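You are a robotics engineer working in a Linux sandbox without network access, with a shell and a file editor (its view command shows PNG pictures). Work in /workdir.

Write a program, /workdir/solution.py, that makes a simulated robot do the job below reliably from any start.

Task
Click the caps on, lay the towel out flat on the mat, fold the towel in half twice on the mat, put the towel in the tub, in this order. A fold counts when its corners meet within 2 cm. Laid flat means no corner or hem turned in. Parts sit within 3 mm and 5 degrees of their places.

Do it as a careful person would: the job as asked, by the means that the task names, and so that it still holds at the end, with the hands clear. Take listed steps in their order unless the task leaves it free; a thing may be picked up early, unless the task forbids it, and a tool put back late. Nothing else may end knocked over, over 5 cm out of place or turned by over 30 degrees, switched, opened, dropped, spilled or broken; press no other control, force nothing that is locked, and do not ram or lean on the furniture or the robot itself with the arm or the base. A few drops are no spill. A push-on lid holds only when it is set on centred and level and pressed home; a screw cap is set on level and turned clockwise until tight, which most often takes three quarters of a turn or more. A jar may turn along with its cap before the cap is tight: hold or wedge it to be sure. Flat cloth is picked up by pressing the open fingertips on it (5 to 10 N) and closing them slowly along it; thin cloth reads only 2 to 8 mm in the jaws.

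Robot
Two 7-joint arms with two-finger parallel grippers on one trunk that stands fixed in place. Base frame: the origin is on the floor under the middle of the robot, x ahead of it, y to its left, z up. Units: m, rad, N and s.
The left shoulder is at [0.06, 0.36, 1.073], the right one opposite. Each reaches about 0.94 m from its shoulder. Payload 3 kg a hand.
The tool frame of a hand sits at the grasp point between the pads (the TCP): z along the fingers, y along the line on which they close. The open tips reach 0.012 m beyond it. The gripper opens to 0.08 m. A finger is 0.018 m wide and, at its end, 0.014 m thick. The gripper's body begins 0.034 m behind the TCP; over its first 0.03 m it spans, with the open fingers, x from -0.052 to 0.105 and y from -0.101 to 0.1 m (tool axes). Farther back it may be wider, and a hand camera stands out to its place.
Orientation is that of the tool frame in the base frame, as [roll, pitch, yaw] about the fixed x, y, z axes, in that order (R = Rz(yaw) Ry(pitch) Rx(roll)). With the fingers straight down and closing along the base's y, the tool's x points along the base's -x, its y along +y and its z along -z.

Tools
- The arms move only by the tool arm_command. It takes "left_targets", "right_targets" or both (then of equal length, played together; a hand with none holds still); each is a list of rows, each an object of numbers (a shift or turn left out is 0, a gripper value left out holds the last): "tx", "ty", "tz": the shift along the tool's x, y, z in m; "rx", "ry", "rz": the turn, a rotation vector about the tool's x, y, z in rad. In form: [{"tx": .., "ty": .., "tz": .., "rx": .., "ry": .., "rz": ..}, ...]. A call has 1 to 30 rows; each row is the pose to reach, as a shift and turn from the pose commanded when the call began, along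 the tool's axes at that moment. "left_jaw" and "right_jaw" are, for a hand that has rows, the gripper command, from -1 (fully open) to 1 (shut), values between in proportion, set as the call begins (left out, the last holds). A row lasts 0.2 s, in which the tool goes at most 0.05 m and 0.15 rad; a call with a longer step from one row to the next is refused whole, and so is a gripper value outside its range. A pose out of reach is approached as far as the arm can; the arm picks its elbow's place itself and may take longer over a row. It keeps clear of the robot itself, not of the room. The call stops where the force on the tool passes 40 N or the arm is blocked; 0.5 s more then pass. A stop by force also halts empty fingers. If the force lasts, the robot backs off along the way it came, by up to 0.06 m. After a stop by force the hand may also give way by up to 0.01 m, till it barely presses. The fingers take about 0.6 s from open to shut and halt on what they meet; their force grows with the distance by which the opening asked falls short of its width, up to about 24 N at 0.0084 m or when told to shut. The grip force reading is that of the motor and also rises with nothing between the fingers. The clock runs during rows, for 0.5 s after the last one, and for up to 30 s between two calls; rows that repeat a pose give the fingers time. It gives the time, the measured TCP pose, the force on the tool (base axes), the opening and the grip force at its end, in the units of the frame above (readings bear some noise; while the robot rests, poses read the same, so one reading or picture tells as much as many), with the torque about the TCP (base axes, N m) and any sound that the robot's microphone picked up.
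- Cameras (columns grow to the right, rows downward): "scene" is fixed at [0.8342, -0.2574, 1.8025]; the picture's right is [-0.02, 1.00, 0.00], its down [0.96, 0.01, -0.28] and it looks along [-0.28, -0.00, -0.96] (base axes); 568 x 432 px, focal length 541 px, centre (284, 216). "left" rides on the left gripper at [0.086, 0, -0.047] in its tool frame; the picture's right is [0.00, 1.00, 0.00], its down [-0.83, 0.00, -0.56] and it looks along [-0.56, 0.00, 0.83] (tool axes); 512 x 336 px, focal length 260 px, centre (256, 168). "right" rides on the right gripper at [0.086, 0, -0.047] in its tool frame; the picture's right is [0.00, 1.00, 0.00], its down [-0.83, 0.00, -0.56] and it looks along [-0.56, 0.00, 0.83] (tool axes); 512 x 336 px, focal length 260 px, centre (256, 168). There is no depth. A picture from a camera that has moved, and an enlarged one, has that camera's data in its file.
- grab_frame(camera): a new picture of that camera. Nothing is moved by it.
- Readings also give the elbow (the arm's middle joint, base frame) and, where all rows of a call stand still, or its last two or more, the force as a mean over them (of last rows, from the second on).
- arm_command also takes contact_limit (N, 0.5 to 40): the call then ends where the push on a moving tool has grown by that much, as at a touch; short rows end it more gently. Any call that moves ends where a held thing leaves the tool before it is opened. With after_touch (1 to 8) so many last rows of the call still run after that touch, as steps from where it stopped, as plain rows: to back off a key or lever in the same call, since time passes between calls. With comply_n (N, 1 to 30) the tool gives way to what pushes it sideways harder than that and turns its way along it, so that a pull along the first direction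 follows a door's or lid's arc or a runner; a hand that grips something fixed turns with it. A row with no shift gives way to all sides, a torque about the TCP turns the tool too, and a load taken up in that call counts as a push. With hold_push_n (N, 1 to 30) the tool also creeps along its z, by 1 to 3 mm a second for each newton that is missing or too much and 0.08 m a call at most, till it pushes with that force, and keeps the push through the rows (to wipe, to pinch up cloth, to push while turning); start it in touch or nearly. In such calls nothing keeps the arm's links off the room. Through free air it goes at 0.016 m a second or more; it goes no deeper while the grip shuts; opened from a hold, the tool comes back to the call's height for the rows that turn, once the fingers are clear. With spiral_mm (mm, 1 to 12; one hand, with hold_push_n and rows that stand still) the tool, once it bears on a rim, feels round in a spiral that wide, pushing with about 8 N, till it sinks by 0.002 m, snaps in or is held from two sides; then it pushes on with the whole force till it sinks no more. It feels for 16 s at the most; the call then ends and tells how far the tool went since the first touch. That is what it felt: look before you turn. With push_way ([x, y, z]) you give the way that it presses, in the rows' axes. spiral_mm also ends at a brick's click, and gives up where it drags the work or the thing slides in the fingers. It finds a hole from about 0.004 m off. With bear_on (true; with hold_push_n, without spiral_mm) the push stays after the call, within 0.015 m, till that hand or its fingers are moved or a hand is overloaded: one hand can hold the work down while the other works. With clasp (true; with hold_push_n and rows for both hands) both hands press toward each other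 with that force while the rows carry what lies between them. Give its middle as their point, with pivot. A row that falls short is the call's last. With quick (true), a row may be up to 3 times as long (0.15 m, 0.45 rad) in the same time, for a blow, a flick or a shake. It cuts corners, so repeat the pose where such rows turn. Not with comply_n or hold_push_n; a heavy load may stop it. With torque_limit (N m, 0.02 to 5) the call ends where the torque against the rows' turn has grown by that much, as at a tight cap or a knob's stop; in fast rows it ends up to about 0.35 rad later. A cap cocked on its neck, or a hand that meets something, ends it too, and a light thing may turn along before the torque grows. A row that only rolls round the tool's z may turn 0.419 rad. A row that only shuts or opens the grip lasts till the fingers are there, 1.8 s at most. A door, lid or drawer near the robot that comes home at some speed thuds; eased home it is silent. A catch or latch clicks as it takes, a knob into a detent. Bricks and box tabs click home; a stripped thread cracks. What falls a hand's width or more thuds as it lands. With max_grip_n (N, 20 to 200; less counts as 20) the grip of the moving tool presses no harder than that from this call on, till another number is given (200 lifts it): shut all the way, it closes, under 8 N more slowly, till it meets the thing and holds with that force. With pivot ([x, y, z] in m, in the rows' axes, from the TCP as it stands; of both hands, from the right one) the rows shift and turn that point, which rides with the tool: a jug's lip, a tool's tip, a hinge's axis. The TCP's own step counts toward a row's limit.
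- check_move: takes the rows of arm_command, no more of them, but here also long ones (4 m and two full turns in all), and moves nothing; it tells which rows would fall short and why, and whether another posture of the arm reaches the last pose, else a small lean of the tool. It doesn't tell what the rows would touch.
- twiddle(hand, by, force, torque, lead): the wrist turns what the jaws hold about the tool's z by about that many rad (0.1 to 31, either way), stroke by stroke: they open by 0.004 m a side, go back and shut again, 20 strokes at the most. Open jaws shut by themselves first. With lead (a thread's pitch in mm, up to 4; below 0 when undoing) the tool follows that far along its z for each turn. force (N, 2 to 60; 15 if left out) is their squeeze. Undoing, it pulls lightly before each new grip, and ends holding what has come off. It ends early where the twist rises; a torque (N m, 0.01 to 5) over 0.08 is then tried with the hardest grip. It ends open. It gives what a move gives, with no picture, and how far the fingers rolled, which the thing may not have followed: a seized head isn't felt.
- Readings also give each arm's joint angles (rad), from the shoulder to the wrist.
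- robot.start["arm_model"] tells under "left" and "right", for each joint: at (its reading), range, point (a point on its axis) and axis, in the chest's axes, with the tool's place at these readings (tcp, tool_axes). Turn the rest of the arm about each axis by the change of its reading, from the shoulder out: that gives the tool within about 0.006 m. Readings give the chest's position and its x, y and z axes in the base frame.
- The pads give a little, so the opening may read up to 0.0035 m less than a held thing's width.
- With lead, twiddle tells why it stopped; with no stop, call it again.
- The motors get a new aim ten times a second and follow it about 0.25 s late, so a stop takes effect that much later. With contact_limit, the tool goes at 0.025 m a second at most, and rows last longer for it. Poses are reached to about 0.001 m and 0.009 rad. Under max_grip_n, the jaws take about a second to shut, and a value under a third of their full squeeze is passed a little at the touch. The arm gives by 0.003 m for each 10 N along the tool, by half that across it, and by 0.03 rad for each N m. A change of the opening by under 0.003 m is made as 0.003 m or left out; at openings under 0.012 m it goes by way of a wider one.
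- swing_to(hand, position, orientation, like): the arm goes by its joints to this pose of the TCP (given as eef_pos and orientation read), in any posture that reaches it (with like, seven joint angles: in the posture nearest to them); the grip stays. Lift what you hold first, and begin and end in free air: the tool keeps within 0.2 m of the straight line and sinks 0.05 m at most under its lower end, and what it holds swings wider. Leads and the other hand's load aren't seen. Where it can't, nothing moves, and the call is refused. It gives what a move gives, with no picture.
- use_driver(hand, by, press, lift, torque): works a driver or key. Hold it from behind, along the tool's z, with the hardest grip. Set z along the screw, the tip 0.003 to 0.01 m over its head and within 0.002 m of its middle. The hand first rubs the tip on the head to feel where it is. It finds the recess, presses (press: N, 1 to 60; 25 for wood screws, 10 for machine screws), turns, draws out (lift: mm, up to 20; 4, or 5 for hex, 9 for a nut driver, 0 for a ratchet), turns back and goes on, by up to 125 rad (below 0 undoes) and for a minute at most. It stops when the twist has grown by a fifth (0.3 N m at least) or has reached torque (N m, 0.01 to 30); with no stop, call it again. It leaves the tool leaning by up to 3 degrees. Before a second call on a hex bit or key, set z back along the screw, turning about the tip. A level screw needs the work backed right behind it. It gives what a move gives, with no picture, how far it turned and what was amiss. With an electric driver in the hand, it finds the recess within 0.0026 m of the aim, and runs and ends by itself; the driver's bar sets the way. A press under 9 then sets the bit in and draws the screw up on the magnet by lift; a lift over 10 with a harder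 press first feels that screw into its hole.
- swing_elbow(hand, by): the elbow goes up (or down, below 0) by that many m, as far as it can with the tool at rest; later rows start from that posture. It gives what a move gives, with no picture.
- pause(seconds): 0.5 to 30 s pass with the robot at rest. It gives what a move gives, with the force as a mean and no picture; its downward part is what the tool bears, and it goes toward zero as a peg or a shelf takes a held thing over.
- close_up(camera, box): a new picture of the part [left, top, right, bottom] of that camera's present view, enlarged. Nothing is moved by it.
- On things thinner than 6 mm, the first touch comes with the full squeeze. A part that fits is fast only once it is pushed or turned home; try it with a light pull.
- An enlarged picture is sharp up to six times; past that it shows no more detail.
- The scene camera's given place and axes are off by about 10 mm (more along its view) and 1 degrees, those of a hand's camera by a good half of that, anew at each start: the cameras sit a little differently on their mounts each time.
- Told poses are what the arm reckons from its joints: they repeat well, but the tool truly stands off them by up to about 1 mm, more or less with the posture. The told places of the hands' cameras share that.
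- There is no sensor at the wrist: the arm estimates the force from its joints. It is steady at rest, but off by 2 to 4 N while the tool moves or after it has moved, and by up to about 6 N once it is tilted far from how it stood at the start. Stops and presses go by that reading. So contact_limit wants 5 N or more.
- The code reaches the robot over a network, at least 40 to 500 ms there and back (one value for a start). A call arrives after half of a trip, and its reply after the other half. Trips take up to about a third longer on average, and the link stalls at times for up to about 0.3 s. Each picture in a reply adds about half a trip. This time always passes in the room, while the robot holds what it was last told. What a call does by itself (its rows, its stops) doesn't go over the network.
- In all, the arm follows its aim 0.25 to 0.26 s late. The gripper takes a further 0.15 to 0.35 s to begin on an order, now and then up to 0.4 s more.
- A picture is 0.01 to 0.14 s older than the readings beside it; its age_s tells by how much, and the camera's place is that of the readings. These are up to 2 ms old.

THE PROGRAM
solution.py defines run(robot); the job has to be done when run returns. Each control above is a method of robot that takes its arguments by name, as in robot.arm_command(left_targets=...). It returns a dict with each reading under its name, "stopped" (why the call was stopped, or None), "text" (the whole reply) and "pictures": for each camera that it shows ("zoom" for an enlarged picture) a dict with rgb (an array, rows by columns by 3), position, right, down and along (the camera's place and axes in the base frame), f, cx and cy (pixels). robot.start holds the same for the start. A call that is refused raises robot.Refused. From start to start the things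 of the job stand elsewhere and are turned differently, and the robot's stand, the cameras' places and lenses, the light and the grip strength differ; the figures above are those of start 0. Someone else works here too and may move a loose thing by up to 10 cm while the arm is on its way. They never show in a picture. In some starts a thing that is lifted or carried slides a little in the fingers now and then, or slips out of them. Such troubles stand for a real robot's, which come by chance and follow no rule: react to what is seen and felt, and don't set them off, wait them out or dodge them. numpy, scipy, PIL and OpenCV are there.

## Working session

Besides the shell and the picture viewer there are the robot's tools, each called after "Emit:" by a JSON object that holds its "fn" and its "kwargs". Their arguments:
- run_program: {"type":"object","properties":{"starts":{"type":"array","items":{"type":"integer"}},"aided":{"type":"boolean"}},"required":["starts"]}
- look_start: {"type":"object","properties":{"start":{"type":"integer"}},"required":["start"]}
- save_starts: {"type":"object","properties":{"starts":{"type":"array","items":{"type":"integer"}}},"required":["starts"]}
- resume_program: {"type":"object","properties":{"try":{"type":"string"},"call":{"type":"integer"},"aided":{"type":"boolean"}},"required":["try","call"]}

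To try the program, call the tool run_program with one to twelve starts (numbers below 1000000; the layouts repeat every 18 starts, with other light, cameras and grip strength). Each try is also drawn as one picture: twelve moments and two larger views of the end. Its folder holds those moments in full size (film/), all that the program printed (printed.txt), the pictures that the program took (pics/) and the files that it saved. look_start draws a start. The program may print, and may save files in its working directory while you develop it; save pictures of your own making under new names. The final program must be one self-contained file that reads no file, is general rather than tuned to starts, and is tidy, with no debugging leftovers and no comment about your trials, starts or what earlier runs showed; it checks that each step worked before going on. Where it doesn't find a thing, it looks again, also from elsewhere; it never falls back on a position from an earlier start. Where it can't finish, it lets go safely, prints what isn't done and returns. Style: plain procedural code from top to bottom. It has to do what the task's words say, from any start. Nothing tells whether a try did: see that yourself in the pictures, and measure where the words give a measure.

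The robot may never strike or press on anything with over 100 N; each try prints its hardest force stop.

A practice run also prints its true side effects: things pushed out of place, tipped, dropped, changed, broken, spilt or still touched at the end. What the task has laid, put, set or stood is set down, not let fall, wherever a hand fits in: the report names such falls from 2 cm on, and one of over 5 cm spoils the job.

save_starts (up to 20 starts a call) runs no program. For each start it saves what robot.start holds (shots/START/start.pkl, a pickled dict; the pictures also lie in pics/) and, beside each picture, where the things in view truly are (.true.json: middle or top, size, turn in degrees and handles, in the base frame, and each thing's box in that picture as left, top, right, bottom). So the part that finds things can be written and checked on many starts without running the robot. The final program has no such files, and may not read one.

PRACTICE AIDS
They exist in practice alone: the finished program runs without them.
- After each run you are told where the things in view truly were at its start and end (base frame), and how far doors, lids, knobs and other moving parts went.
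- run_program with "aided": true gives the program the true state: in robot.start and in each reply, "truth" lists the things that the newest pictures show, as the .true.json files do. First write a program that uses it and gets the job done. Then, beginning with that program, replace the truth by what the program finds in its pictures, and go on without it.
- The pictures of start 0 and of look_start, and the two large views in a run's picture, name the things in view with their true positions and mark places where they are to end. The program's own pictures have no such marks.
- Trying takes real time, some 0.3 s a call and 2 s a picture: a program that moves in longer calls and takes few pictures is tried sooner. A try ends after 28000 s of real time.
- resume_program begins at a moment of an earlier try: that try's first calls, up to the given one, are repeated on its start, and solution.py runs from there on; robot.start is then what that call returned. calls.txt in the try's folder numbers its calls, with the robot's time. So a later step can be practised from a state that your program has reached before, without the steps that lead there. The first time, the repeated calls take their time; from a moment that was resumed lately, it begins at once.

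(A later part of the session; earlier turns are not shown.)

```bash
cd /workdir && cat src/c_cloth.py | head -420
```

```text
# ---------------------------------------------------------------- seeing the towel and the tub

CELL = 0.001
TUB_RIM = 0.79
TUB = np.array([[-0.1, 0.1, -0.1, -0.094, TUB_RIM], [-0.1, 0.1, 0.094, 0.1, TUB_RIM],
                [-0.1, -0.094, -0.1, 0.1, TUB_RIM], [0.094, 0.1, -0.1, 0.1, TUB_RIM]])


def red(view):
    """Where a picture shows the red of the towel."""
    r, g, b = channels(view)
    return (r - g > 0.28 * r + 4) & (g - b < 0.3 * (r - b) + 4)


def unhidden(view):
    """The pixels of a picture taken just now that no arm hides."""
    free = np.ones(view.rgb.shape[:2], np.uint8)
    for side in SIDES:
        centres, radii = arm_balls(side, joints_of(side)[None], opening(side))
        own = slice(-6, None) if side == view.camera else slice(None)
        for centre, radius in zip(centres[0, own], radii[own]):
            depth = (centre - view.eye) @ view.axes[:, 2]
            if depth > radius + 0.01:
                size = view.f * (radius * 1.3 + (0.003 if side == view.camera else 0.012)) / depth
                cv2.circle(free, np.int32(project(view, centre)), int(size), 0, -1)
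    return free


def bench_map(view, mask, z=MAT_TOP + 0.002):
    """A mask laid onto the bench: 1 where it holds, -1 where it does not, 0 where the bench is not seen."""
    plane = from_above(view, np.float32(mask * 2.0 - 1) * unhidden(view), W.mat + [-0.3, -0.3], (0.62, 0.86), z, CELL)
    return np.sign(plane)


def towel_in(maps):
    """The towel's outline (anticlockwise) in maps of the bench, and whether all of it was seen."""
    cloth = np.uint8((np.max(maps, 0) > 0) & (np.min(maps, 0) >= 0))
    cloth[515:, :220] = 0       # the filter bell is red as well
    found = contours_of(cv2.morphologyEx(cloth, cv2.MORPH_OPEN, np.ones((3, 3))), 3000)
    if not found:
        return None, False
    unseen = cv2.dilate(np.uint8(~np.any(maps, 0)), np.ones((7, 7)))
    ring = np.vstack([found[0], found[0][:1]])[:, ::-1] * CELL
    way = np.r_[0, np.cumsum(np.linalg.norm(np.diff(ring, axis=0), axis=1))]
    ring = np.stack([np.interp(np.arange(0, way[-1], CELL), way, column) for column in ring.T], 1)
    if cv2.contourArea(np.float32(ring), True) < 0:
        ring = ring[::-1]
    return W.mat + [-0.3, -0.3] + ring, not unseen[found[0][:, 1], found[0][:, 0]].any()


def corners_of(outline):
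    """The points of an outline, each with its way inward and how much it is like a flat corner (0 to 1)."""
    count = len(outline)
    ahead, behind = (np.roll(outline, way * 22, 0) - outline for way in (-1, 1))
    angles = np.arctan2(ahead[:, 0] * behind[:, 1] - ahead[:, 1] * behind[:, 0], (ahead * behind).sum(1)) % (2 * np.pi)
    corners = []
    for i in np.argsort(angles)[:np.sum(angles < 2.72)]:
        if all(abs(wrap(i - corner.index, count)) > 24 for corner in corners):
            (p, a, first), (q, b, second) = (line_through(outline[(i + way * np.arange(8, 45)) % count]) for way in (1, -1))
            blunt = np.hypot((outline[i] - p) @ left_of(a), (outline[i] - q) @ left_of(b))
            flaws = np.array([a @ b / 0.2, max(first, second) / 0.0028, blunt / 0.007])
            square = np.exp(-flaws @ flaws)
            inward = unit(a + b) if square > 0.2 else unit(ahead[i] + behind[i])
            corners.append(SimpleNamespace(index=i, xy=outline[i], inward=inward, angle=angles[i], square=square))
    return corners


def line_through(points):
    """The middle and the direction of a run of points, and how far they stray from that line."""
    middle = points.mean(0)
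    along = np.linalg.svd(points - middle, full_matrices=False)[2][0]
    return middle, along * np.sign(along @ (points[-1] - points[0])), abs((points - middle) @ left_of(along)).max()


def frame_of(outline):
    """The four points where the straight sides of a roughly oblong outline would meet, anticlockwise."""
    box = cv2.boxPoints(cv2.minAreaRect(np.float32(outline))).astype(float)
    box = box[np.argsort([heading(point - box.mean(0)) for point in box])]
    for reach in (0.02, 0.005):
        lines = []
        for a, b in zip(box, np.roll(box, -1, 0)):
            part = (outline - a) @ (b - a) / ((b - a) @ (b - a))
            near = (abs(part - 0.5) < 0.36) & (abs((outline - a) @ left_of(unit(b - a))) < reach)
            lines.append(line_through(outline[near] if near.sum() > 20 else np.array([a, b]))[:2])
        box = np.array([p + a * ((q - p) @ left_of(b)) / (a @ left_of(b)) for (p, a), (q, b) in zip(lines[-1:] + lines, lines)])
    return box


def area_of(outline):
    return cv2.contourArea(np.float32(outline))


def towel_view(side):
    """A new picture of a hand's camera, and its map of the towel."""
    view = look(side)
    W.view = view
    return bench_map(view, red(view))


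def see_towel():
    """Look at the towel from two places or more, beginning where it was left; returns its outline."""
    maps = []
    for turn in range(8):
        held = holds_cloth("left")
        side = "left" if W.towel[1] > W.mat[1] + 0.25 and not held else "right"
        aim = np.clip(W.towel + [0.02, 0.08 * (-1) ** turn], W.mat - [0.2, 0.15], W.mat + [0.15, 0.03 if held else 0.36])
        park(OTHER[side])
        travel(side, looking(side, aim, 0.0, 0.40 + 0.02 * (turn // 2), 0.3), 0.08)
        maps.append(towel_view(side))
        outline, whole = towel_in(maps)
        if outline is None:
            W.towel, maps = W.mat + [(0.1, 0.35), (0.0, 0.0), (-0.1, 0.3)][turn % 3], []
            continue
        W.towel = (outline.min(0) + outline.max(0)) / 2
        if held or len(maps) > (1 if whole else 3):
            return outline
    raise Unfinished("the towel was not found")


def tub_in(view):
    """The tub's middle and turn, from the outline that its rim and its base make in a picture, or None."""
    r, g, b = channels(view)
    for pixels in contours_of((b - r > 0.25 * b + 4) & (b - g > 0.12 * b), 2000):
        levels = np.stack([on_plane(view, pixels[::3], z) for z in (TUB_RIM, TABLE)])

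        def misfit(x):
            return abs((levels - x[:2]) @ np.array([toward(x[2]), left_of(toward(x[2]))]).T).max(2).min(0) - 0.1

        middle, _, degrees = cv2.minAreaRect(np.float32(levels[0]))
        fit = least_squares(misfit, [*middle, np.radians(degrees)], loss="cauchy", f_scale=0.003)
        if np.mean(abs(fit.fun) < 0.005) > 0.6:
            return fit.x[:2], wrap(fit.x[2], np.pi / 2)
    return None


def see_tub():
    """Look for the tub, first from where the left hand parks; returns how far it has moved."""
    for aim in (None, (-0.1, 0.35), (0.1, 0.35), (-0.1, 0.15)):
        if aim:
            travel("left", looking("left", W.mat + aim, -np.pi / 2, 0.45, 0.5))
        else:
            park("left")
        tub = tub_in(look("left"))
        if tub:
            before, W.things["tub"] = W.things.get("tub", tub)[0], (*tub, TUB)
            say('tub', tub[0] - W.mat, tub[1], [np.array(t['centre'][:2]) - W.mat for t in thing('tub') if 'centre' in t])
            park("left")
            return np.linalg.norm(tub[0] - before)
    raise Unfinished("the tub was not found")


# ---------------------------------------------------------------- handling cloth

TOWEL_SIDE = 0.29
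TOUCH = MAT_TOP + TIP + 0.0015  # height of the TCP with the fingertips on one layer of cloth
BITE = 0.017                    # how far from a corner's tip the fingers take it


def middle_yaw(side, xy):
    """The turn of the hand at a place that leaves the wrist as far to go either way."""
    return heading(xy - SHOULDER[side][:2]) + 0.78 * INWARD[side]


def in_yaw_range(side, xy, yaw):
    """The same turn of the hand, as the angle that the wrist can make at a place."""
    return middle_yaw(side, xy) + wrap(yaw - middle_yaw(side, xy))


def holding_pose(side, xy, z, yaw, lean=(0.0, 0.0)):
    """A pose for a hand with cloth in it, turned and leaned as the arm needs to get there."""
    yaw = np.clip(yaw, middle_yaw(side, xy) - 2.45, middle_yaw(side, xy) + 2.45)
    return within_reach(side, pose_at(xy, z, yaw, lean))


def low_poses(side, xy, closing, turns, gap, shifts=((0.0, 0.0),)):
    """Poses with the fingertips on the cloth that close about along a direction and have room to shift, the best first."""
    poses, costs = [], []
    for turn, half, lean in itertools.product(turns, (0.5, -0.5), (0.0, 0.1, -0.1, 0.2, -0.2, 0.4, -0.4, 0.6, -0.6, -0.8)):
        yaw = in_yaw_range(side, xy, heading(closing) + turn + half * np.pi)
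        poses.append(pose_at(xy - 0.004 * lean * toward(yaw), TOUCH + 0.005 * abs(lean), yaw, lean * toward(yaw)))
        costs.append(0.012 * abs(turn) + 0.008 * abs(lean) + 0.001 * abs(yaw - middle_yaw(side, xy)))
    space = np.min([room(side, poses + pose_at(shift, 0), gap) for shift in shifts], 0)
    best = []
    for i in np.argsort(costs - np.minimum(space, 0.006)):
        if space[i] > 0.001 and all(abs(poses[i][3] - pose[3]) > 0.1 for pose in best):
            best.append(poses[i])
    return best


def grips_at(side, corner, bite=BITE):
    """Ways to pinch a corner, the best first: a sharp one across its tip, any from its tip inward."""
    xy, grips = corner.xy + bite * corner.inward, []
    if corner.angle < 1.95:
        gap = min(0.08, 2 * (bite + 0.009) * np.tan(max(corner.angle, 1.4) / 2) + 0.01)
        grips += [SimpleNamespace(pose=pose, gap=gap, across=True, corner=corner)
                  for pose in low_poses(side, xy, left_of(corner.inward), (0.0, 0.2, -0.2, 0.4, -0.4), gap)]
    if not grips or corner.square < 0.2:
        grips += [SimpleNamespace(pose=pose, gap=2 * bite + 0.012, across=False, corner=corner)
                  for pose in low_poses(side, xy, corner.inward, (0.0, 0.35, -0.35, 0.7, -0.7), 2 * bite + 0.012)]
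    return grips


def hem_grips(side, xy, along):
    """Ways to pinch up a ridge across a hem, the best first."""
    return [SimpleNamespace(pose=pose, gap=0.056, corner=None) for pose in low_poses(side, xy, along, (0.0,), 0.056)]


def touch_down(poses, force):
    """Lower the fingertips until they bear on what lies at poses ({side: pose}), and press with about that force."""
    for side, pose in poses.items():
        for limit in (5, 8):
            move({side: raised(pose, -0.008)}, step=0.003, contact_limit=limit)
            if pose_of(side)[2] < pose[2] + 0.0025:
                break
    move({side: raised(pose_of(side), -0.0003 * force) for side in poses})


def bear_down(poses, depth=0.0015):
    """Lower the fingertips a little below poses ({side: pose}); the arm's give makes the force."""
    move({side: raised(pose, 0.006) for side, pose in poses.items()}, step=0.01)
    move({side: raised(pose, -depth) for side, pose in poses.items()}, step=0.004)


def set_jaws(sides, gap, rows=2, **options):
    """Bring the fingers to an opening; a stop by force halts them, so they are told again."""
    for _ in range(3):
        if not stand(sides, rows, gap, **options)["stopped"]:
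            break


def pinch_ridges(grips):
    """With the hands above their grips ({side: grip}), pinch up the flat cloth; tells whether all of them hold it."""
    for depth in (0.0015, 0.003, 0.0045):
        empty = {side: grip for side, grip in grips.items() if not holds_cloth(side)}
        if empty:
            move({side: raised(grip.pose, 0.02) for side, grip in empty.items()}, gaps={side: grip.gap for side, grip in empty.items()}, rest=2)
            bear_down({side: grip.pose for side, grip in empty.items()}, depth)
            set_jaws(empty, 0.0, max_grip_n=20)
            for side in empty: show('ridge %.1f' % (1000 * depth), side)
    return all(map(holds_cloth, grips))


def pinch(side, grip, tuck=0.0):
    """Press the open fingertips down at a corner or a hem and close them; tells whether they hold cloth."""
    corner = grip.corner
    travel(side, grip.pose, grip.gap, 0.86, tuck, 0.05)
    if corner is None:
        return pinch_ridges({side: grip})
    for deeper in (0.0, 0.004, 0.008):
        outline, _ = towel_in([towel_view(side)])
        if outline is None or np.linalg.norm(outline - corner.xy, axis=1).min() > 0.03:
            return False
        shifts = [seen.xy - corner.xy for seen in corners_of(outline) if seen.inward @ corner.inward > 0.7]
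        shift = min([shift for shift in shifts if np.linalg.norm(shift) < 0.025] or [np.zeros(2)], key=np.linalg.norm)
        aims = grip.pose + np.outer([1.0, 0.6, 0.3, 0.0], [*(shift + deeper * corner.inward), 0, 0, 0, 0])
        aim = aims[np.argmax(room(side, aims, grip.gap, tuck=tuck) > -0.002)]
        move({side: raised(aim, 0.012)}, gaps={side: grip.gap + 2.5 * deeper})
        if grip.across and deeper < 0.008:
            touch_down({side: aim}, 0)
            set_jaws([side], 0.0, 3, max_grip_n=20)
        else:
            touch_down({side: aim}, 6)
            stand([side], 3, 0.0, hold_push_n=7, push_way=(-measured(side)[1][2]).tolist(), max_grip_n=20)
        show('pinch %s %s %d lean%.1f' % ('X' if grip.across else 'R', (shift * 1000).round(), deeper * 1000, np.linalg.norm(aim[4:])), side)
        if opening(side) > 0.004:
            stand([side], 3, 0.0)
        if holds_cloth(side):
            grip.pose = aim
            move({side: raised(aim, 0.006)})
            return True
        move({side: raised(grip.pose, 0.05)}, gaps={side: grip.gap})
    return False


def let_go(*sides):
    set_jaws(sides, 0.04)
    move({side: raised(pose_of(side), 0.04) for side in sides}, step=0.03)


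def plan_hands(options, styles, ways_of):
    """One of each hand's grips, the right elbow's tuck and the first style for which the arms have room, or None."""
    choices, resting = [], {side: joints_of(side) for side in SIDES}
    ranks = sorted(itertools.product(*(range(len(grips)) for grips in options.values())), key=sum)
    for choice, tuck in itertools.product(ranks, (0.0, 0.12)):
        grips = {side: options[side][i] for side, i in zip(options, choice)}
        starts = {side: posture(side, grip.pose, tuck * (side == "right"))[0][0] for side, grip in grips.items()}
        if room_between({**resting, **starts})[0] > 0.005:
            choices.append((grips, tuck, starts))
        if len(choices) == 8:
            break
    for style in styles:
        for grips, tuck, starts in choices:
            if way_room(ways_of(grips, style), starts) > 0.001:
                return grips, tuck, style
    return None


def go_above(poses, gap, tuck):
    """Take the hands to just above their poses ({side: pose}), the left one first."""
    park("right" if "left" in poses else "left")
    for side, pose in sorted(poses.items()):
        travel(side, pose, gap, 0.85, tuck * (side == "right"), 0.035)


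def stroke(paths, along):
    """Draw the shut fingertips along paths ({side: rows of x, y and the height over one layer}); tells whether they could."""
    def ways_of(grips, _=None):
        return {side: np.pad(paths[side] - [*paths[side][0, :2], 0], ((0, 0), (0, 3))) + grip.pose for side, grip in grips.items()}

    turns = (0.0, 0.4, -0.4, 0.8, -0.8, 1.2, -1.2, 1.57)
    options = {side: [SimpleNamespace(pose=pose) for pose in low_poses(side, path[0, :2], along, turns, 0.03, path[[0, -1], :2] - path[0, :2])]
               for side, path in paths.items()}
    plan = plan_hands(options, [None], ways_of)
    if plan is None:
        say('NO STROKE', [len(o) for o in options.values()])
        return False
    ways = ways_of(plan[0])
    go_above({side: way[0] for side, way in ways.items()}, 0.0, plan[1])
    bear_down({side: way[0] for side, way in ways.items()}, 0.0)
    move({side: way[1:] for side, way in ways.items()}, step=0.004)
    say('stroke', *['%s y%.1f l%.1f F%s' % (side[0], way[0][3], np.linalg.norm(way[0][4:]), np.round(W.now[side + '_contact_force'])) for side, way in ways.items()])
    move({side: raised(pose_of(side), 0.05) for side in ways})
    return True


def carry(ways, **options):
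    """Move hands that hold the towel; if that fails, put down what they still hold. Tells whether it worked."""
    stopped = move(ways, **options)
    if not stopped and all(map(holds_cloth, ways)):
        return True
    say('CARRY FAILED', stopped)
    for z in (None, 0.79):
        move({side: within_reach(side, pose_at(W.mat + [-0.05, 0.03 - 0.11 * INWARD[side]], z or max(pose_of(side)[2], 0.86),
                                               pose_of(side)[3])) for side in ways})
    let_go(*ways)
    return False


def laying(first, last, length):
    """Points (xy, z, part of the way) on which a hand draws cloth that hangs by a length out on the bench."""
    return [(first + gone * (last - first), TOUCH + 0.008 + left * length, 1 - left)
            for gone, left in ((0.0, 1.0), (0.38, 0.7), (0.64, 0.35), (0.88, 0.05), (1.0, 0.0))]


# ---------------------------------------------------------------- spreading the towel

def lane():
    """How far to the left of the mat's middle the towel lies clear of the manifold and within the left hand's reach."""
    middle, yaw, _ = W.things["manifold"]
    edge = middle[1] + 0.075 * abs(np.sin(yaw)) + 0.02 * abs(np.cos(yaw))
    beyond = np.linalg.norm(W.mat + [0.13, 0.145] - SHOULDER["left"][:2]) - 0.85
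    return float(np.clip(max(edge + 0.008 + TOWEL_SIDE / 2 - W.mat[1], beyond), 0.0, 0.033))


def one_hand_way(side, grip, first, last):
    """From a grip up till the towel hangs over `first` (to the fifth pose), and down onto the bench toward `last`."""
    pose, turn = grip.pose, wrap(heading(last - first) - heading(-grip.corner.inward))
    yaw = in_yaw_range(side, last, pose[3] + turn)
    steps = [(pose[:2] + 0.03 * unit(W.towel - pose[:2]), 0.82, pose[3]), (W.towel, 1.0, (pose[3] + yaw) / 2),
             (W.towel, 1.16, yaw), (first, 1.16, yaw)] + [(xy, z, yaw) for xy, z, _ in laying(first, last, 0.38)]
    return [pose] + [holding_pose(side, *step) for step in steps]


def hang_by_one(corners):
    """Hang the towel from the first corner that can be had and draw it out; the left hand keeps its hold."""
    lines = W.mat + [((-0.14, -0.09), (0.12, 0.27)), ((-0.12, -0.02), (0.13, 0.33)), ((-0.02, -0.03), (0.12, 0.38)),
                     ((0.12, 0.28), (-0.14, -0.07))]
    for corner, side in itertools.product(corners, SIDES):
        park(OTHER[side])
        grips = sorted(grips_at(side, corner)[:6], key=lambda grip: np.cos(grip.pose[3] - heading(corner.inward)) < 0)
        for line, grip in itertools.product(lines, grips):
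            way = one_hand_way(side, grip, *line)
            if way_room({side: way}, {side: posture(side, grip.pose)[0][0]}) > 0.001:
                snap('one', W.view, None, [corner.xy])
                if pinch(side, grip) and carry({side: way[1:5]}, rest=3) and carry({side: way[5:]}, step=0.035):
                    W.towel = line.mean(0)
                    if side == "right" or line[1, 1] < line[0, 1]:
                        let_go(side)
                return
    raise Unfinished("no part of the towel is within reach")


def two_hand_ways(grips, style, span=None):
    """From two grips up till the towel hangs between the hands (to the fifth pose), and down onto the mat."""
    left, right = (grips[side].pose[:2] for side in SIDES)
    angle, middle, ways = wrap(heading(left - right) - np.pi / 2), (left + right) / 2, {}
    first, last = (W.mat + [x, style.y] for x in style.x)
    top, span = TOUCH + style.length + 0.04, span or np.linalg.norm(left - right) + style.slack
    for side, grip in grips.items():
        out, squared = -INWARD[side], grip.pose[3] - angle
        hanging = squared + wrap(np.pi / 2 - squared, np.pi)
        steps = [(middle, 0.81, 0.0, 0), *((middle + part * (W.mat + [0.0, style.y] - middle), z, part, 1)
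                                           for part, z in ((0.33, 0.95), (0.67, top), (1.0, top + 0.01)))]
        steps = [(xy + out * (np.linalg.norm(left - right) / 2 - style.slack) * toward(np.pi / 2 + angle * (1 - part)), z,
                  grip.pose[3] + part * (hanging - grip.pose[3]), (0, -out * style.lean * leaning))
                 for xy, z, part, leaning in steps]
        steps += [(xy + [0, out * span / 2], z, hanging + part * style.back * (squared - hanging),
                   (0, -out * style.lean * (1 - part)))
                  for xy, z, part in [(first, top, 0.0)] + laying(first, last, style.length)]
        ways[side] = [grip.pose] + [holding_pose(side, *step) for step in steps]
    return ways


def doubling_styles():
    """Ways to draw the towel onto the mat when it hangs doubled."""
    return [SimpleNamespace(x=x, y=y, lean=lean, back=0, length=0.2, slack=0.0)
            for x, y in (((-0.1, 0.14), 0.08), ((-0.12, 0.11), 0.07), ((-0.12, 0.12), 0.1), ((-0.12, 0.11), 0.05))
            for lean in (0.0, 0.45)]


def hem_styles(trails_near):
    """Ways to draw the towel onto the mat when it hangs by a hem; with the same face up, the tips lie as they did."""
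    away, back = [(-0.2, 0.12), (-0.17, 0.125)], [(0.18, -0.145), (0.16, -0.15), (0.13, -0.165)]
    return [SimpleNamespace(x=x, y=lane(), lean=lean, back=1 if (x in away) == trails_near else -1, length=0.265, slack=0.01)
            for x in (away + back if trails_near else back + away) for lean in (0.0, 0.45)]


def apart(poses):
```

```bash
cd /workdir && sed -n '420,560p' src/c_cloth.py; cat src/d_fold.py
```

```text
def apart(poses):
    return np.linalg.norm(poses["left"][:3] - poses["right"][:3])


def stretch():
    """Draw the hands apart until the hem between them is taut."""
    for limit in (5, 6, 7):
        here = {side: pose_of(side) for side in SIDES}
        if apart(here) < 0.273:
            more = (0.3 - apart(here)) * unit(here["left"][:2] - here["right"][:2])
            move({side: here[side] - [*(INWARD[side] * more / 2), 0, 0, 0, 0] for side in SIDES}, step=0.004, contact_limit=limit)


def hem_pairs(outline, corners):
    """Pairs of corners (for the left and the right hand) at the ends of a hem, the best first."""
    pairs = []
    for a, b in itertools.product([held_corner(outline)] if holds_cloth("left") else corners, corners):
        span, angle = np.linalg.norm(a.xy - b.xy), abs(wrap(heading(a.xy - b.xy) - np.pi / 2))
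        off = (outline - b.xy) @ left_of(unit(a.xy - b.xy))
        bulge, blunt = min(off.max(), -off.min()), max(a.angle, 1.7) + max(b.angle, 1.7) - 3.4
        if 0.24 < span < 0.315 and bulge < 0.03 and blunt < 0.9 and angle < 2.0:
            merit = a.square + b.square - 12 * abs(span - 0.285) - 30 * bulge - blunt - 0.4 * angle
            pairs.append(SimpleNamespace(left=a, right=b, merit=merit, trails_near=off.mean() > 0))
    return sorted(pairs, key=lambda pair: -pair.merit)


def held_corner(outline):
    held = pose_of("left")[:2]
    inward = unit(outline.mean(0) - held)
    return SimpleNamespace(xy=held - BITE * inward, inward=inward, angle=1.0, square=0.5)


def beside_corner(outline, corner):
    """Grips for the right hand on the hems beside a corner: hung from there, the two layers do not end alike."""
    grips = []
    for way in (1, -1):
        middle, along, stray = line_through(outline[(corner.index + way * np.arange(10, 100)) % len(outline)])
        if stray < 0.005:
            grips += hem_grips("right", middle + 0.02 * along + 0.02 * way * left_of(along), along)
    return grips


def hang_by_two(options, styles, taut):
    """Hang the towel from one of each hand's grips and draw it down onto the mat; tells whether the hands could try."""
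    if holds_cloth("left"):
        options["left"] = [SimpleNamespace(pose=pose_of("left"))]
    plan = plan_hands(options, styles, two_hand_ways)
    say('pair', [len(o) for o in options.values()], plan and ([g.pose[3] for g in plan[0].values()], plan[1:]))
    if plan is None:
        return False
    grips, tuck, style = plan
    snap('two', W.view, None, [g.pose[:2] for g in grips.values()])
    park("right")
    if not ((holds_cloth("left") or pinch("left", grips["left"])) and pinch("right", grips["right"], tuck)):
        return True
    W.towel = W.mat + [0.0, style.y]
    if not carry({side: way[1:5] for side, way in two_hand_ways(grips, style).items()}):
        return True
    if taut:
        stretch()
    span, options = apart({side: pose_of(side) for side in SIDES}) - W.ease, []
    say('hang %.3f' % span)
    for style in [style] + styles:
        ways = {side: [pose_of(side)] + way[5:] for side, way in two_hand_ways(grips, style, span).items()}
        options.append((min(way_room(ways, {side: joints_of(side) for side in SIDES}), 0.001), ways))
        if options[-1][0] == 0.001:
            break
    space, ways = max(options, key=lambda option: option[0])
    if space < 0.001 or len(options) > 1: say('lay', space, style)
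    if carry({side: way[1] for side, way in ways.items()}, rest=3) and carry({side: way[2:] for side, way in ways.items()}, step=0.03):
        let_go(*(SIDES if taut else ["right"]))
    return True


def hang_by_hem(pair):
    options = {"left": [] if holds_cloth("left") else grips_at("left", pair.left), "right": grips_at("right", pair.right)}
    return hang_by_two(options, hem_styles(pair.trails_near), True)


def named(frame):
    """The corners of an oblong, as {side: (near, far)}."""
    near_right, far_right, far_left, near_left = np.roll(frame, -np.argmin(frame.sum(1)), 0)
    return {"left": np.array([near_left, far_left]), "right": np.array([near_right, far_right])}


def draw_apart(outline, left, right):
    """Stroke out to the two corners of a diagonal, press them flat and draw them apart until it is taut."""
    line, paths = unit(left - right), {}
    slack = max(np.sqrt(2) * TOWEL_SIDE - np.linalg.norm(left - right), 0.0) / 2
    shift = np.clip((W.mat + [-0.015, lane()] - (left + right) / 2) @ line, -slack, slack) * line
    for inside in (W.inside, 0.05):
        for side, corner, out in (("left", left, line), ("right", right, -line)):
            press = outline[np.argmin(np.linalg.norm(outline - corner - 0.03 * out, axis=1))] - inside * out
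            paths[side] = np.array([[*(press - 0.03 * out), 0.008], [*press, 0.004], [*press, -0.002],
                                    [*(press + shift + (slack + W.extra) * out), -0.002]])
        if stroke(paths, line):
            return True
    return False


def spread_towel():
    """Lay the towel out flat on the mat; returns its corners."""
    last, drawn = None, []
    for _ in range(W.rounds):
        outline = see_towel()
        corners, cover, ends = corners_of(outline), area_of(outline) / TOWEL_SIDE ** 2, named(frame_of(outline))
        frame = np.stack([ends[side] for side in SIDES])
        sides = np.concatenate([np.linalg.norm(np.diff(frame, axis=axis), axis=-1).ravel() for axis in (0, 1)])
        diagonals = np.linalg.norm(frame[0] - frame[1, ::-1], axis=1)
        off, lacking = abs(sides - TOWEL_SIDE - 0.003).max(), np.linalg.norm(outline - frame[:, :, None], axis=-1).min(-1)
        say('SEEN %.3f' % cover, (sides * 1000).round(), (diagonals * 1000).round(), (lacking.ravel() * 1000).round(), brief(corners) if cover < 0.8 else ''); own()
        if cover > 0.82 and off < 0.05 and lacking.max() < 0.03 and abs(frame - W.mat).max() < 0.195:
            snap('flat', W.view, outline, frame.reshape(-1, 2))
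            if len(set(drawn)) == 2 and cover > 0.975 and off < 0.011 and lacking.max() < 0.008:
                return ends
            k = 1 - drawn[-1] if drawn else int(np.argmin(diagonals))
            if len(drawn) < 5 and draw_apart(outline, frame[0, k], frame[1, 1 - k]):
                drawn.append(k); say('drawn', k)
                continue
        drawn = []
        tail = max(corners, key=lambda corner: np.linalg.norm(corner.xy - pose_of("left")[:2]))
        kite = np.linalg.norm(tail.xy - pose_of("left")[:2]) > 0.35 and tail.square > 0.1
        if (last == "aslant" or cover > 0.62) and any(map(hang_by_hem, hem_pairs(outline, corners)[:3])):
            last = last if holds_cloth("left") else "hem"
        elif not holds_cloth("left"):
            start = W.mat + [0.12, 0.3] if last in ("one", "tips") else W.towel
            hang_by_one(sorted(corners, key=lambda corner: 0.2 * abs(corner.angle - 1.57) - corner.square - 4 * np.linalg.norm(corner.xy - start)))
            last = "one"
        elif kite and hang_by_two({"right": beside_corner(outline, tail)}, doubling_styles(), False):
            last = "aslant"
        else:
            snap('letgo', W.view, outline)
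            if last == "one" and hang_by_two({"right": grips_at("right", tail)}, doubling_styles(), False):
                last = "tips"
            let_go("left")
    outline = see_towel(); snap('last', W.view, outline); own('last')
    raise Unfinished("the towel does not lie flat")


# ---------------------------------------------------------------- folding

FOLDED = 0.143                  # the width of the doubled towel when its hems meet
SCOOP = 0.05                    # the opening with which the fingers gather both layers at an end
PRESSED = -0.0005               # the height of a stroke that takes the upper of two layers along


def see_folded(aim):
    """The outline of the folded towel, seen from straight above a point."""
    park("left")
    poses = np.array([looking("right", aim, yaw, 0.32, 0.05) for yaw in (np.pi, 0.0)])
    travel("right", poses[np.argmax(room("right", poses, 0.08) > 0.02)], 0.08)
    outline, whole = towel_in([towel_view("right")])
    return outline if whole else see_towel()


def first_fold_ways(grips, last):
    """From grips on both side hems up till the halves hang together (to the fourth pose), and down away from the robot."""
    left, right = (grips[side].pose[:2] for side in SIDES)
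    middle, half, angle = (left + right) / 2, np.linalg.norm(left - right) / 2, wrap(heading(left - right) - np.pi / 2)
    first = W.mat + last - [W.drag, 0.0]
    steps = [(middle, TOUCH + 0.06, 0), (middle, TOUCH + 0.13, 0), (first, TOUCH + 0.165, 1)]
    steps += [(xy, z, 1) for xy, z, _ in laying(first, W.mat + last, 0.145)]
    return {side: [grip.pose] + [holding_pose(side, xy - INWARD[side] * half * toward(np.pi / 2 + angle * (1 - part)),
                                              z + grip.pose[2] - TOUCH, grip.pose[3] - part * angle, (1 - part) * grip.pose[4:])
                                 for xy, z, part in steps]
            for side, grip in grips.items()}


def first_fold(ends):
    """Lift the towel by the middles of its side hems and lay it down doubled, with the upper half a little short."""
    options = {side: hem_grips(side, (near + far) / 2 - W.bias * along + 0.02 * INWARD[side] * left_of(along), along)
               for side, (near, far) in ends.items() for along in [unit(far - near)]}
    plan = plan_hands(options, strip_places(), first_fold_ways)
    say('fold plan', [len(o) for o in options.values()], plan and ([g.pose[3:] for g in plan[0].values()], plan[1:]))
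    if plan is None:
        return False
    grips, tuck, last = plan
    ways, W.towel = first_fold_ways(grips, last), W.mat + last - [0.065, 0.0]
    go_above({side: grip.pose for side, grip in grips.items()}, grips["left"].gap, tuck)
    if not pinch_ridges(grips):
        let_go(*SIDES)
        return False
    if not (carry({side: way[1:4] for side, way in ways.items()}, step=0.025, rest=2)
            and carry({side: way[4:] for side, way in ways.items()}, step=0.02)):
        return False
    set_jaws(SIDES, 0.03, max_grip_n=200)
    move({side: pose_of(side) + [[0, 0, 0.001, 0, 0, 0], [0.035, 0, -0.001, 0, 0, 0], [0.035, 0, 0.06, 0, 0, 0]] for side in SIDES}, step=0.015)
    return True


def strip_places():
    """Places for the first fold, from the mat's middle, that lie clear of the manifold and leave room for the second one."""
    middle, yaw, boxes = W.things["manifold"]
    turn = Rotation.from_rotvec([0, 0, yaw]).as_matrix()
    for spare, turned, y, x in itertools.product((0.007, 0.002), (False, True), (0.0, 0.016, 0.033), (0.1, 0.06, 0.02, 0.13, -0.02, 0.15)):
        edge = np.linspace([x - W.drag, y - 0.145, TABLE], [x + 0.02, y - 0.145, TABLE], 20) + [*(W.mat - middle), 0]
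        ends = W.mat + [[x - 0.065, y - 0.145], [x - 0.065, y + 0.145]]
        if box_gap(edge @ turn, np.zeros(20), boxes) > 0.004 and second_fold_plan(*ends[::-1 if turned else 1], spare):
            yield x, y


def see_strip():
    """The far corners of the doubled towel ({side: xy}), how much wider than it should be it is there, and its ends."""
    outline = see_folded(W.towel - [0.03, 0.0])
    ends = {side: end[::-1] for side, end in named(frame_of(outline)).items()}
    sideways = unit(ends["left"][0] - ends["right"][0])
    ahead = left_of(sideways)
    tips = {side: outline[np.argmax(outline @ (ahead - 0.6 * INWARD[side] * sideways))] for side in SIDES}
    wider = {side: (tips[side] - ends[side][0]) @ ahead - FOLDED for side in SIDES}
    snap('strip', W.view, outline, tips.values()); say('strip', [t - W.mat for t in tips.values()], list(wider.values())); meet('strip')
    return SimpleNamespace(tips=tips, wider=wider, ends=ends, ahead=ahead, sideways=sideways, area=area_of(outline))


def slide_upper(strip, shifts):
    """Press on the upper layer of the doubled towel near both ends and slide it ({side: by})."""
    paths = {}
    for side, shift in shifts.items():
        middle = strip.ends[side][0] + 0.075 * strip.ahead + 0.025 * INWARD[side] * strip.sideways
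        paths[side] = np.array([[*(middle - shift / 2), PRESSED], [*(middle + shift / 2), PRESSED]])
    return stroke(paths, strip.ahead)


def match_hems():
    """Slide the upper half till its corners show beyond the lower ones, and back onto them; returns the strip or None."""
    lower = see_strip()
    for _ in range(3):
        if not 0.45 < lower.area / TOWEL_SIDE ** 2 < 0.68:
            return None
        strip, shifts = lower, {side: 2 * max(lower.wider[side], 0.0) + 0.014 for side in SIDES}
        for _ in range(3):
            if max(shifts.values()) > 0 and slide_upper(strip, {side: shifts[side] * lower.ahead for side in SIDES}):
                strip = see_strip()
                shifts = {side: 0.015 * ((strip.tips[side] - lower.tips[side]) @ lower.ahead < 0.005) for side in SIDES}
        slide_upper(strip, {side: lower.tips[side] - strip.tips[side] for side in SIDES})
        strip = see_strip()
        if max(strip.wider.values()) < 0.006:
            return strip
        slide_upper(strip, {side: -(2 * max(strip.wider[side], 0.0) + 0.01) * strip.ahead for side in SIDES})
        lower = see_strip()
    return None


def second_fold_plan(start, end, spare=0.001):
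    """The way (and the elbow's tuck) on which the right hand gathers one end of the strip and turns it onto the other."""
    along = unit(end - start)
    held, goal = start + (SCOOP - 0.006) * along, end - (SCOOP - 0.006 - W.beyond) * along
    for last, tuck, half in itertools.product((W.tilt, 0.05), (0.0, 0.12), (-0.5, 0.5)):
        yaw = in_yaw_range("right", start, heading(along) + half * np.pi)
        way = [pose_at(held - SCOOP / 2 * along, TOUCH + 0.0012, yaw, 0.05 * along), pose_at(held, TOUCH + 0.0012, yaw, 0.05 * along)]
        way += [pose_at(held + part * (goal - held), TOUCH + z, yaw, -tilt * along)
                for part, z, tilt in ((0.05, 0.05, 0.0), (0.23, 0.1, 0.3), (0.49, 0.115, 0.5), (0.77, 0.085, 0.5),
                                      (0.95, 0.04, min(0.45, last + 0.2)), (1.0, 0.012, last))]
        joints = posture("right", way[0], tuck)[0]
        if clearance("right", joints, SCOOP)[0] > spare and way_room({"right": way}, {"right": joints[0]}) > spare:
            return SimpleNamespace(way=way, tuck=tuck, along=along)
    return None


def second_fold(strip):
    """Gather both layers at one end of the strip and turn them over onto the other; returns the side that they went to."""
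    middles = {side: strip.ends[side].mean(0) for side in SIDES}
    for side in SIDES:
        plan = second_fold_plan(middles[OTHER[side]], middles[side])
        if plan:
            break
    else:
        return None
    go_above({"right": plan.way[0]}, SCOOP, plan.tuck)
    bear_down({"right": plan.way[0]}, 0.003); show('scoop down', 'right')
    for left in (2 / 3, 1 / 3, 0.0):
        move({"right": pose_of("right") + [*(SCOOP / 6 * plan.along), 0, 0, 0, 0]}, step=0.002, gaps={"right": left * SCOOP}, max_grip_n=200)
    set_jaws(["right"], 0.0, max_grip_n=20); show('scooped', 'right'); peek('scoop', 'right', middles[OTHER[side]], 0.09); meet('scoop')
    if not (carry({"right": plan.way[2:-1]}, step=0.02, rest=1) and carry({"right": plan.way[-1]}, step=0.01)):
        return None
    peek('landed', 'right', W.towel, 0.3); meet('landed')
    set_jaws(["right"], 0.04, max_grip_n=200)
    move({"right": pose_of("right") + [*(0.01 * plan.along), 0.05, 0, 0, 0]})
    W.towel = (3 * middles[side] + middles[OTHER[side]]) / 4
    return side


# ---------------------------------------------------------------- into the tub

def tub_way(pose, inward, turns):
    """From a grip on the corners up and over the tub (to the fifth pose), and down along one of its diagonals."""
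    middle, yaw, _ = W.things["tub"]
    turn = wrap(yaw + np.pi / 4 - heading(inward), np.pi / 2) + turns * np.pi / 2
    trailing = toward(heading(inward) + turn)
    steps = [(pose[:2] + ahead * inward, z, pose[3], part * pose[4:]) for ahead, z, part in ((0.01, 0.8, 1), (0.06, 0.9, 0.5), (0.08, 1.0, 0))]
    steps += [(middle + ahead * trailing, z, pose[3] + turn) for ahead, z in ((0.03, 1.0), (0.03, 0.92), (0.0, 0.87), (-0.05, 0.81), (-0.072, 0.768))]
    return [pose] + [holding_pose("right", *step) for step in steps]


def put_in_tub(corner):
    """Take the folded towel by its four corners and lay it into the tub; tells whether the hand did so."""
    see_tub()
    options = {"right": [grip for grip in grips_at("right", corner, 0.028) if grip.across]}
    plan = plan_hands(options, (0, 1, -1), lambda grips, turns: {"right": tub_way(grips["right"].pose, corner.inward, turns)})
    say('tub plan', len(options['right']), plan and (plan[0]['right'].pose[3:], plan[1:]))
    if plan is None:
        return False
    grip, tuck, turns = plan[0]["right"], *plan[1:]
    if not pinch("right", grip, tuck):
        return False
    peek('stack', 'right', corner.xy, 0.08); meet('stack')
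    if not carry({"right": tub_way(grip.pose, corner.inward, turns)[1:5]}, step=0.02):
        return False
    if see_tub() > 0.01 and not carry({"right": tub_way(grip.pose, corner.inward, turns)[4]}, step=0.02):
        return False
    meet('hung')
    if not carry({"right": tub_way(grip.pose, corner.inward, turns)[5:]}, step=0.015):
        return False
    set_jaws(["right"], 0.03, max_grip_n=200)
    move({"right": raised(pose_of("right"), 0.09)}, step=0.02)
    W.towel = W.things["tub"][0]
    return True
```

```bash
cd /workdir && cat dev/dev.py; cat dev/grid.py dev/mont.py
```

```text
# ---------------------------------------------------------------- development only
import time, json, pickle, os
np.set_printoptions(precision=4, suppress=True, linewidth=200)
class Log:
    def __init__(self, robot):
        self.r = robot; self.start = robot.start; self.Refused = robot.Refused; self.n = 0
        self.put('start', {}, robot.start)
    def put(self, name, kw, r):
        with open('log.jsonl', 'a') as f:
            f.write(json.dumps({'n': self.n, 'call': name, 'kw': kw, 'r': {k: v for k, v in r.items() if k not in ('pictures', 'text')}}, default=lambda o: np.asarray(o).tolist()) + '\n')
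        if name == 'swing_to' and abs(np.array(r[kw['hand'] + '_joint angles']) - kw['like']).max() > 0.1: say('POSTURE', np.round(kw['like'], 2), np.round(r[kw['hand'] + '_joint angles'], 2))
        odd = [f'{k}: {v}' for k, v in r.items() if 'reach' in k or 'short' in k]
        if name != 'check_move' and ((r.get('stopped') and 'contact_limit' not in kw) or odd): say('ODD', (r.get('stopped') or '')[11:75], str(odd)[:90] if odd else '')
    def __getattr__(self, name):
        def f(**kw):
            r = getattr(self.r, name)(**kw); self.n += 1; self.put(name, kw, r); return r
        return f
def tidy(x):
    if isinstance(x, SimpleNamespace): return '<' + ' '.join(f'{k}={tidy(v)}' for k, v in vars(x).items()) + '>'
    if isinstance(x, (tuple, list)): return '(' + ','.join(str(tidy(v)) for v in x) + ')'
    if isinstance(x, (bool, np.bool_)): return 'TF'[not x]
    if isinstance(x, (float, np.floating)): return '%.4g' % x
    if isinstance(x, np.ndarray): return np.round(x, 3)
    return x
def guarded(job):
    import traceback
    try: job()
    except Unfinished as e: say('UNFINISHED', e)
    except Exception: say('CRASH', traceback.format_exc()[-900:])
    keep()
def say(*a):
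    with open('notes.txt', 'a') as f:
        print('[%d %.0fs]' % (getattr(getattr(W, 'robot', None), 'n', 0), getattr(W, 'now', {}).get('t', 0)), *[tidy(x) for x in a], file=f)
def thing(name):
    return [t for t in W.now.get('truth', []) if t['name'] == name]
def show(tag, side):
    say(tag, side[0], 'z%.1f' % ((pose_of(side)[2] - 0.752) * 1000), 'F%.1f' % W.now[side + '_contact_force'][2], 'gap%.1f' % (1000 * opening(side)), 'STOP' if W.now.get('stopped') else '')
def own(tag=''):
    t = thing('towel')
    say('true', tag, ' '.join('(%d,%d,%d)' % tuple(c) for c in np.round((np.array(t[0]['own_corners']) - [*W.mat, TABLE]) * 1000)) + ' open %s' % t[0]['lies_open'] if t else None)
def which():
    L = {0: 0.663, 1: 0.4811, 2: 0.4093, 3: 0.4069, 4: 0.5888, 5: 0.5664, 6: 0.5196, 7: 0.4851, 8: 0.4822, 9: 0.4817, 10: 0.5131, 11: 0.4842, 12: 0.6504, 13: 0.6041, 14: 0.4091, 15: 0.5896, 16: 0.6065, 17: 0.6792}
    return min(L, key=lambda s: abs(L[s] - W.robot.start['left_eef_pos'][0]))
def keep():
    pickle.dump({k: v for k, v in vars(W).items() if k not in ('robot', 'now', 'view')}, open('state.pkl', 'wb'))
def quick_begin(robot, s=None):
    begin(Log(robot))
    s = which() if s is None else s
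    f = f'/workdir/cache/{s}.pkl'
    if os.path.exists(f): vars(W).update(pickle.load(open(f, 'rb')))
    else:
        find_mat(); keep(); say('calibrated')
def last():
    return {k: v for k, v in W.last.items() if k != 'pictures'}
NPIC = [0]
def snap(tag, view, outline=None, marks=()):
    "top view with marks; x runs up, y runs left as the robot sees it"
    im = from_above(view, view.rgb, W.mat + [-0.3, -0.3], (0.56, 0.86), MAT_TOP + 0.002, CELL).copy()
    px = lambda p: tuple(int(v) for v in ((np.asarray(p)[:2] - W.mat + 0.3) / CELL)[::-1])
    if outline is not None:
        for p in outline[::4]: cv2.circle(im, px(p), 0, (255, 255, 255), -1)
    for p in marks: cv2.circle(im, px(p), 4, (255, 255, 0), 1)
    im = im[::-1, ::-1].copy()
    t = thing('towel')
    for k, c in enumerate(t[0]['own_corners'] if t else []):
        q = np.array(px(c)); q = (im.shape[1] - 1 - int(q[0]), im.shape[0] - 1 - int(q[1]))
        cv2.circle(im, q, 2, (0, 255, 255), -1); cv2.putText(im, '%d:%d' % (k, round((c[2] - MAT_TOP) * 1000)), (q[0] + 4, q[1] - 4), 0, 0.45, (0, 255, 255), 1)
    NPIC[0] += 1
    cv2.imwrite('s%02d_%s.jpg' % (NPIC[0], tag), im[..., ::-1])
def brief(corners):
    return ' '.join('(%d,%d:%d)' % (*((c.xy - W.mat) * 1000), c.square * 100) for c in corners)
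def resume_begin(robot, run):
    s = int(run.split('start')[1]) % 18
    log = Log(robot); now = dict(robot.start)
    first = json.loads(open(f'/workdir/runs/{run}/log.jsonl').readline())['r']
    log.start = pickle.load(open(f'/workdir/shots/{s}/start.pkl', 'rb'))
    begin(log); W.now.update({k: v for k, v in now.items()})
    vars(W).update(pickle.load(open(f'/workdir/runs/{run}/state.pkl', 'rb')))
def peek(tag, side, xy, half=0.05, z=0.745):
    "enlarged picture round a point"
    v = close_look(side, [[xy[0] + a, xy[1] + b, z] for a in (-half, half) for b in (-half, half)], 2)
    NPIC[0] += 1
    cv2.imwrite('s%02d_%s.jpg' % (NPIC[0], tag), v.rgb[..., ::-1])
    return v
def true_corners():
    return np.array(thing('towel')[0]['own_corners'])
def variant():
    for k in range(20):
        try: os.mkdir(f'/workdir/dev/lock{k}'); return k
        except FileExistsError: pass
def replay(run, numbers):
    L = [json.loads(l) for l in open(f'/workdir/runs/{run}/log.jsonl')]
    for n in numbers:
        if L[n]['call'] not in ('grab_frame', 'close_up'): call(L[n]['call'], **L[n]['kw'])
def true_things():
    T = [t for c in ('scene', 'left', 'right') for t in json.load(open(f'/workdir/shots/{which()}/pics/000_{c}.true.json'))['things']]
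    m = [t for t in T if t['name'] == 'glue manifold'][0]
    W.things['manifold'] = (np.array(m['centre'][:2]), np.radians(m['yaw']), MANIFOLD)
    W.things['tub'] = (W.mat + [-0.1, 0.325], 0.0, TUB)
def tcorner(k):
    C = true_corners()[:, :2]
    return C[k], unit(C[k - 2] - C[k])
def tstate(tag, k):
    if not thing('towel'): return say(tag, 'unseen')
    C = true_corners()
    say(tag, 'k%d' % k, 'sides %d %d diag %d z %d' % tuple(1000 * v for v in (*(np.linalg.norm(C[k, :2] - C[(k + j) % 4, :2]) for j in (1, 3, 2)), C[k, 2] - MAT_TOP)), ((C[k, :2] - W.mat) * 1000).round())
import sys, glob, re
from PIL import Image, ImageDraw
run, pat, cols, w = sys.argv[1], sys.argv[2], int(sys.argv[3]), int(sys.argv[4])
only = [int(a) for a in sys.argv[5:]]
dirs = sorted(glob.glob(f'/workdir/runs/{run}_start*'), key=lambda d: int(d.split('start')[1]))
dirs = [d for d in dirs if not only or int(d.split('start')[1]) in only]
h = int(w * 0.72)
M = Image.new('RGB', (w * cols, h * len(dirs)))
for r, d in enumerate(dirs):
    for c, f in enumerate([f for f in sorted(glob.glob(d + '/s[0-9]*.jpg')) if re.search(pat, f.split('/')[-1])][:cols]):
        i = Image.open(f).convert('RGB')
        if i.size == (860, 560): i = i.crop((60, 20, 810, 560))
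        s = min(w / i.width, h / i.height); i = i.resize((int(i.width * s), int(i.height * s)), Image.LANCZOS)
        t = d.split('start')[1] + '/' + f.split('/')[-1][1:-4]; D = ImageDraw.Draw(i); D.rectangle([0, 0, 6 * len(t) + 4, 12], fill=0); D.text((2, 0), t, fill=(255, 255, 0))
        M.paste(i, (w * c, h * r))
M.save('/workdir/pics/m.png')
import sys, glob
from PIL import Image, ImageDraw
def mont(files,out,cols=3,scale=1.0):
    ims=[Image.open(f).convert('RGB') for f in files]
    if scale > 10:   # fit every picture into a cell this wide
        w=int(scale); h=int(scale*0.655); ims=[i.resize((int(i.width*min(w/i.width,h/i.height)),int(i.height*min(w/i.width,h/i.height))),Image.LANCZOS) for i in ims]
    else:
        w=int(max(i.width for i in ims)*scale); h=int(max(i.height for i in ims)*scale); ims=[i.resize((int(i.width*scale),int(i.height*scale)),Image.LANCZOS) for i in ims]
    rows=(len(ims)+cols-1)//cols
    M=Image.new('RGB',(w*cols,h*rows))
    for k,(i,f) in enumerate(zip(ims,files)):
        d=ImageDraw.Draw(i); t='/'.join(f.split('/')[-3:]).replace('pics/','').replace('runs/','').replace('_start','/').replace('.jpg','')
        d.rectangle([0,0,6*len(t)+4,12],fill=(0,0,0)); d.text((2,0),t,fill=(255,255,0))
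        M.paste(i,(w*(k%cols),h*(k//cols)))
    M.save(out)
if __name__=='__main__':
    cols=int(sys.argv[1]); scale=float(sys.argv[2])
    mont(sys.argv[3:],'/workdir/pics/m.png',cols,scale)
```

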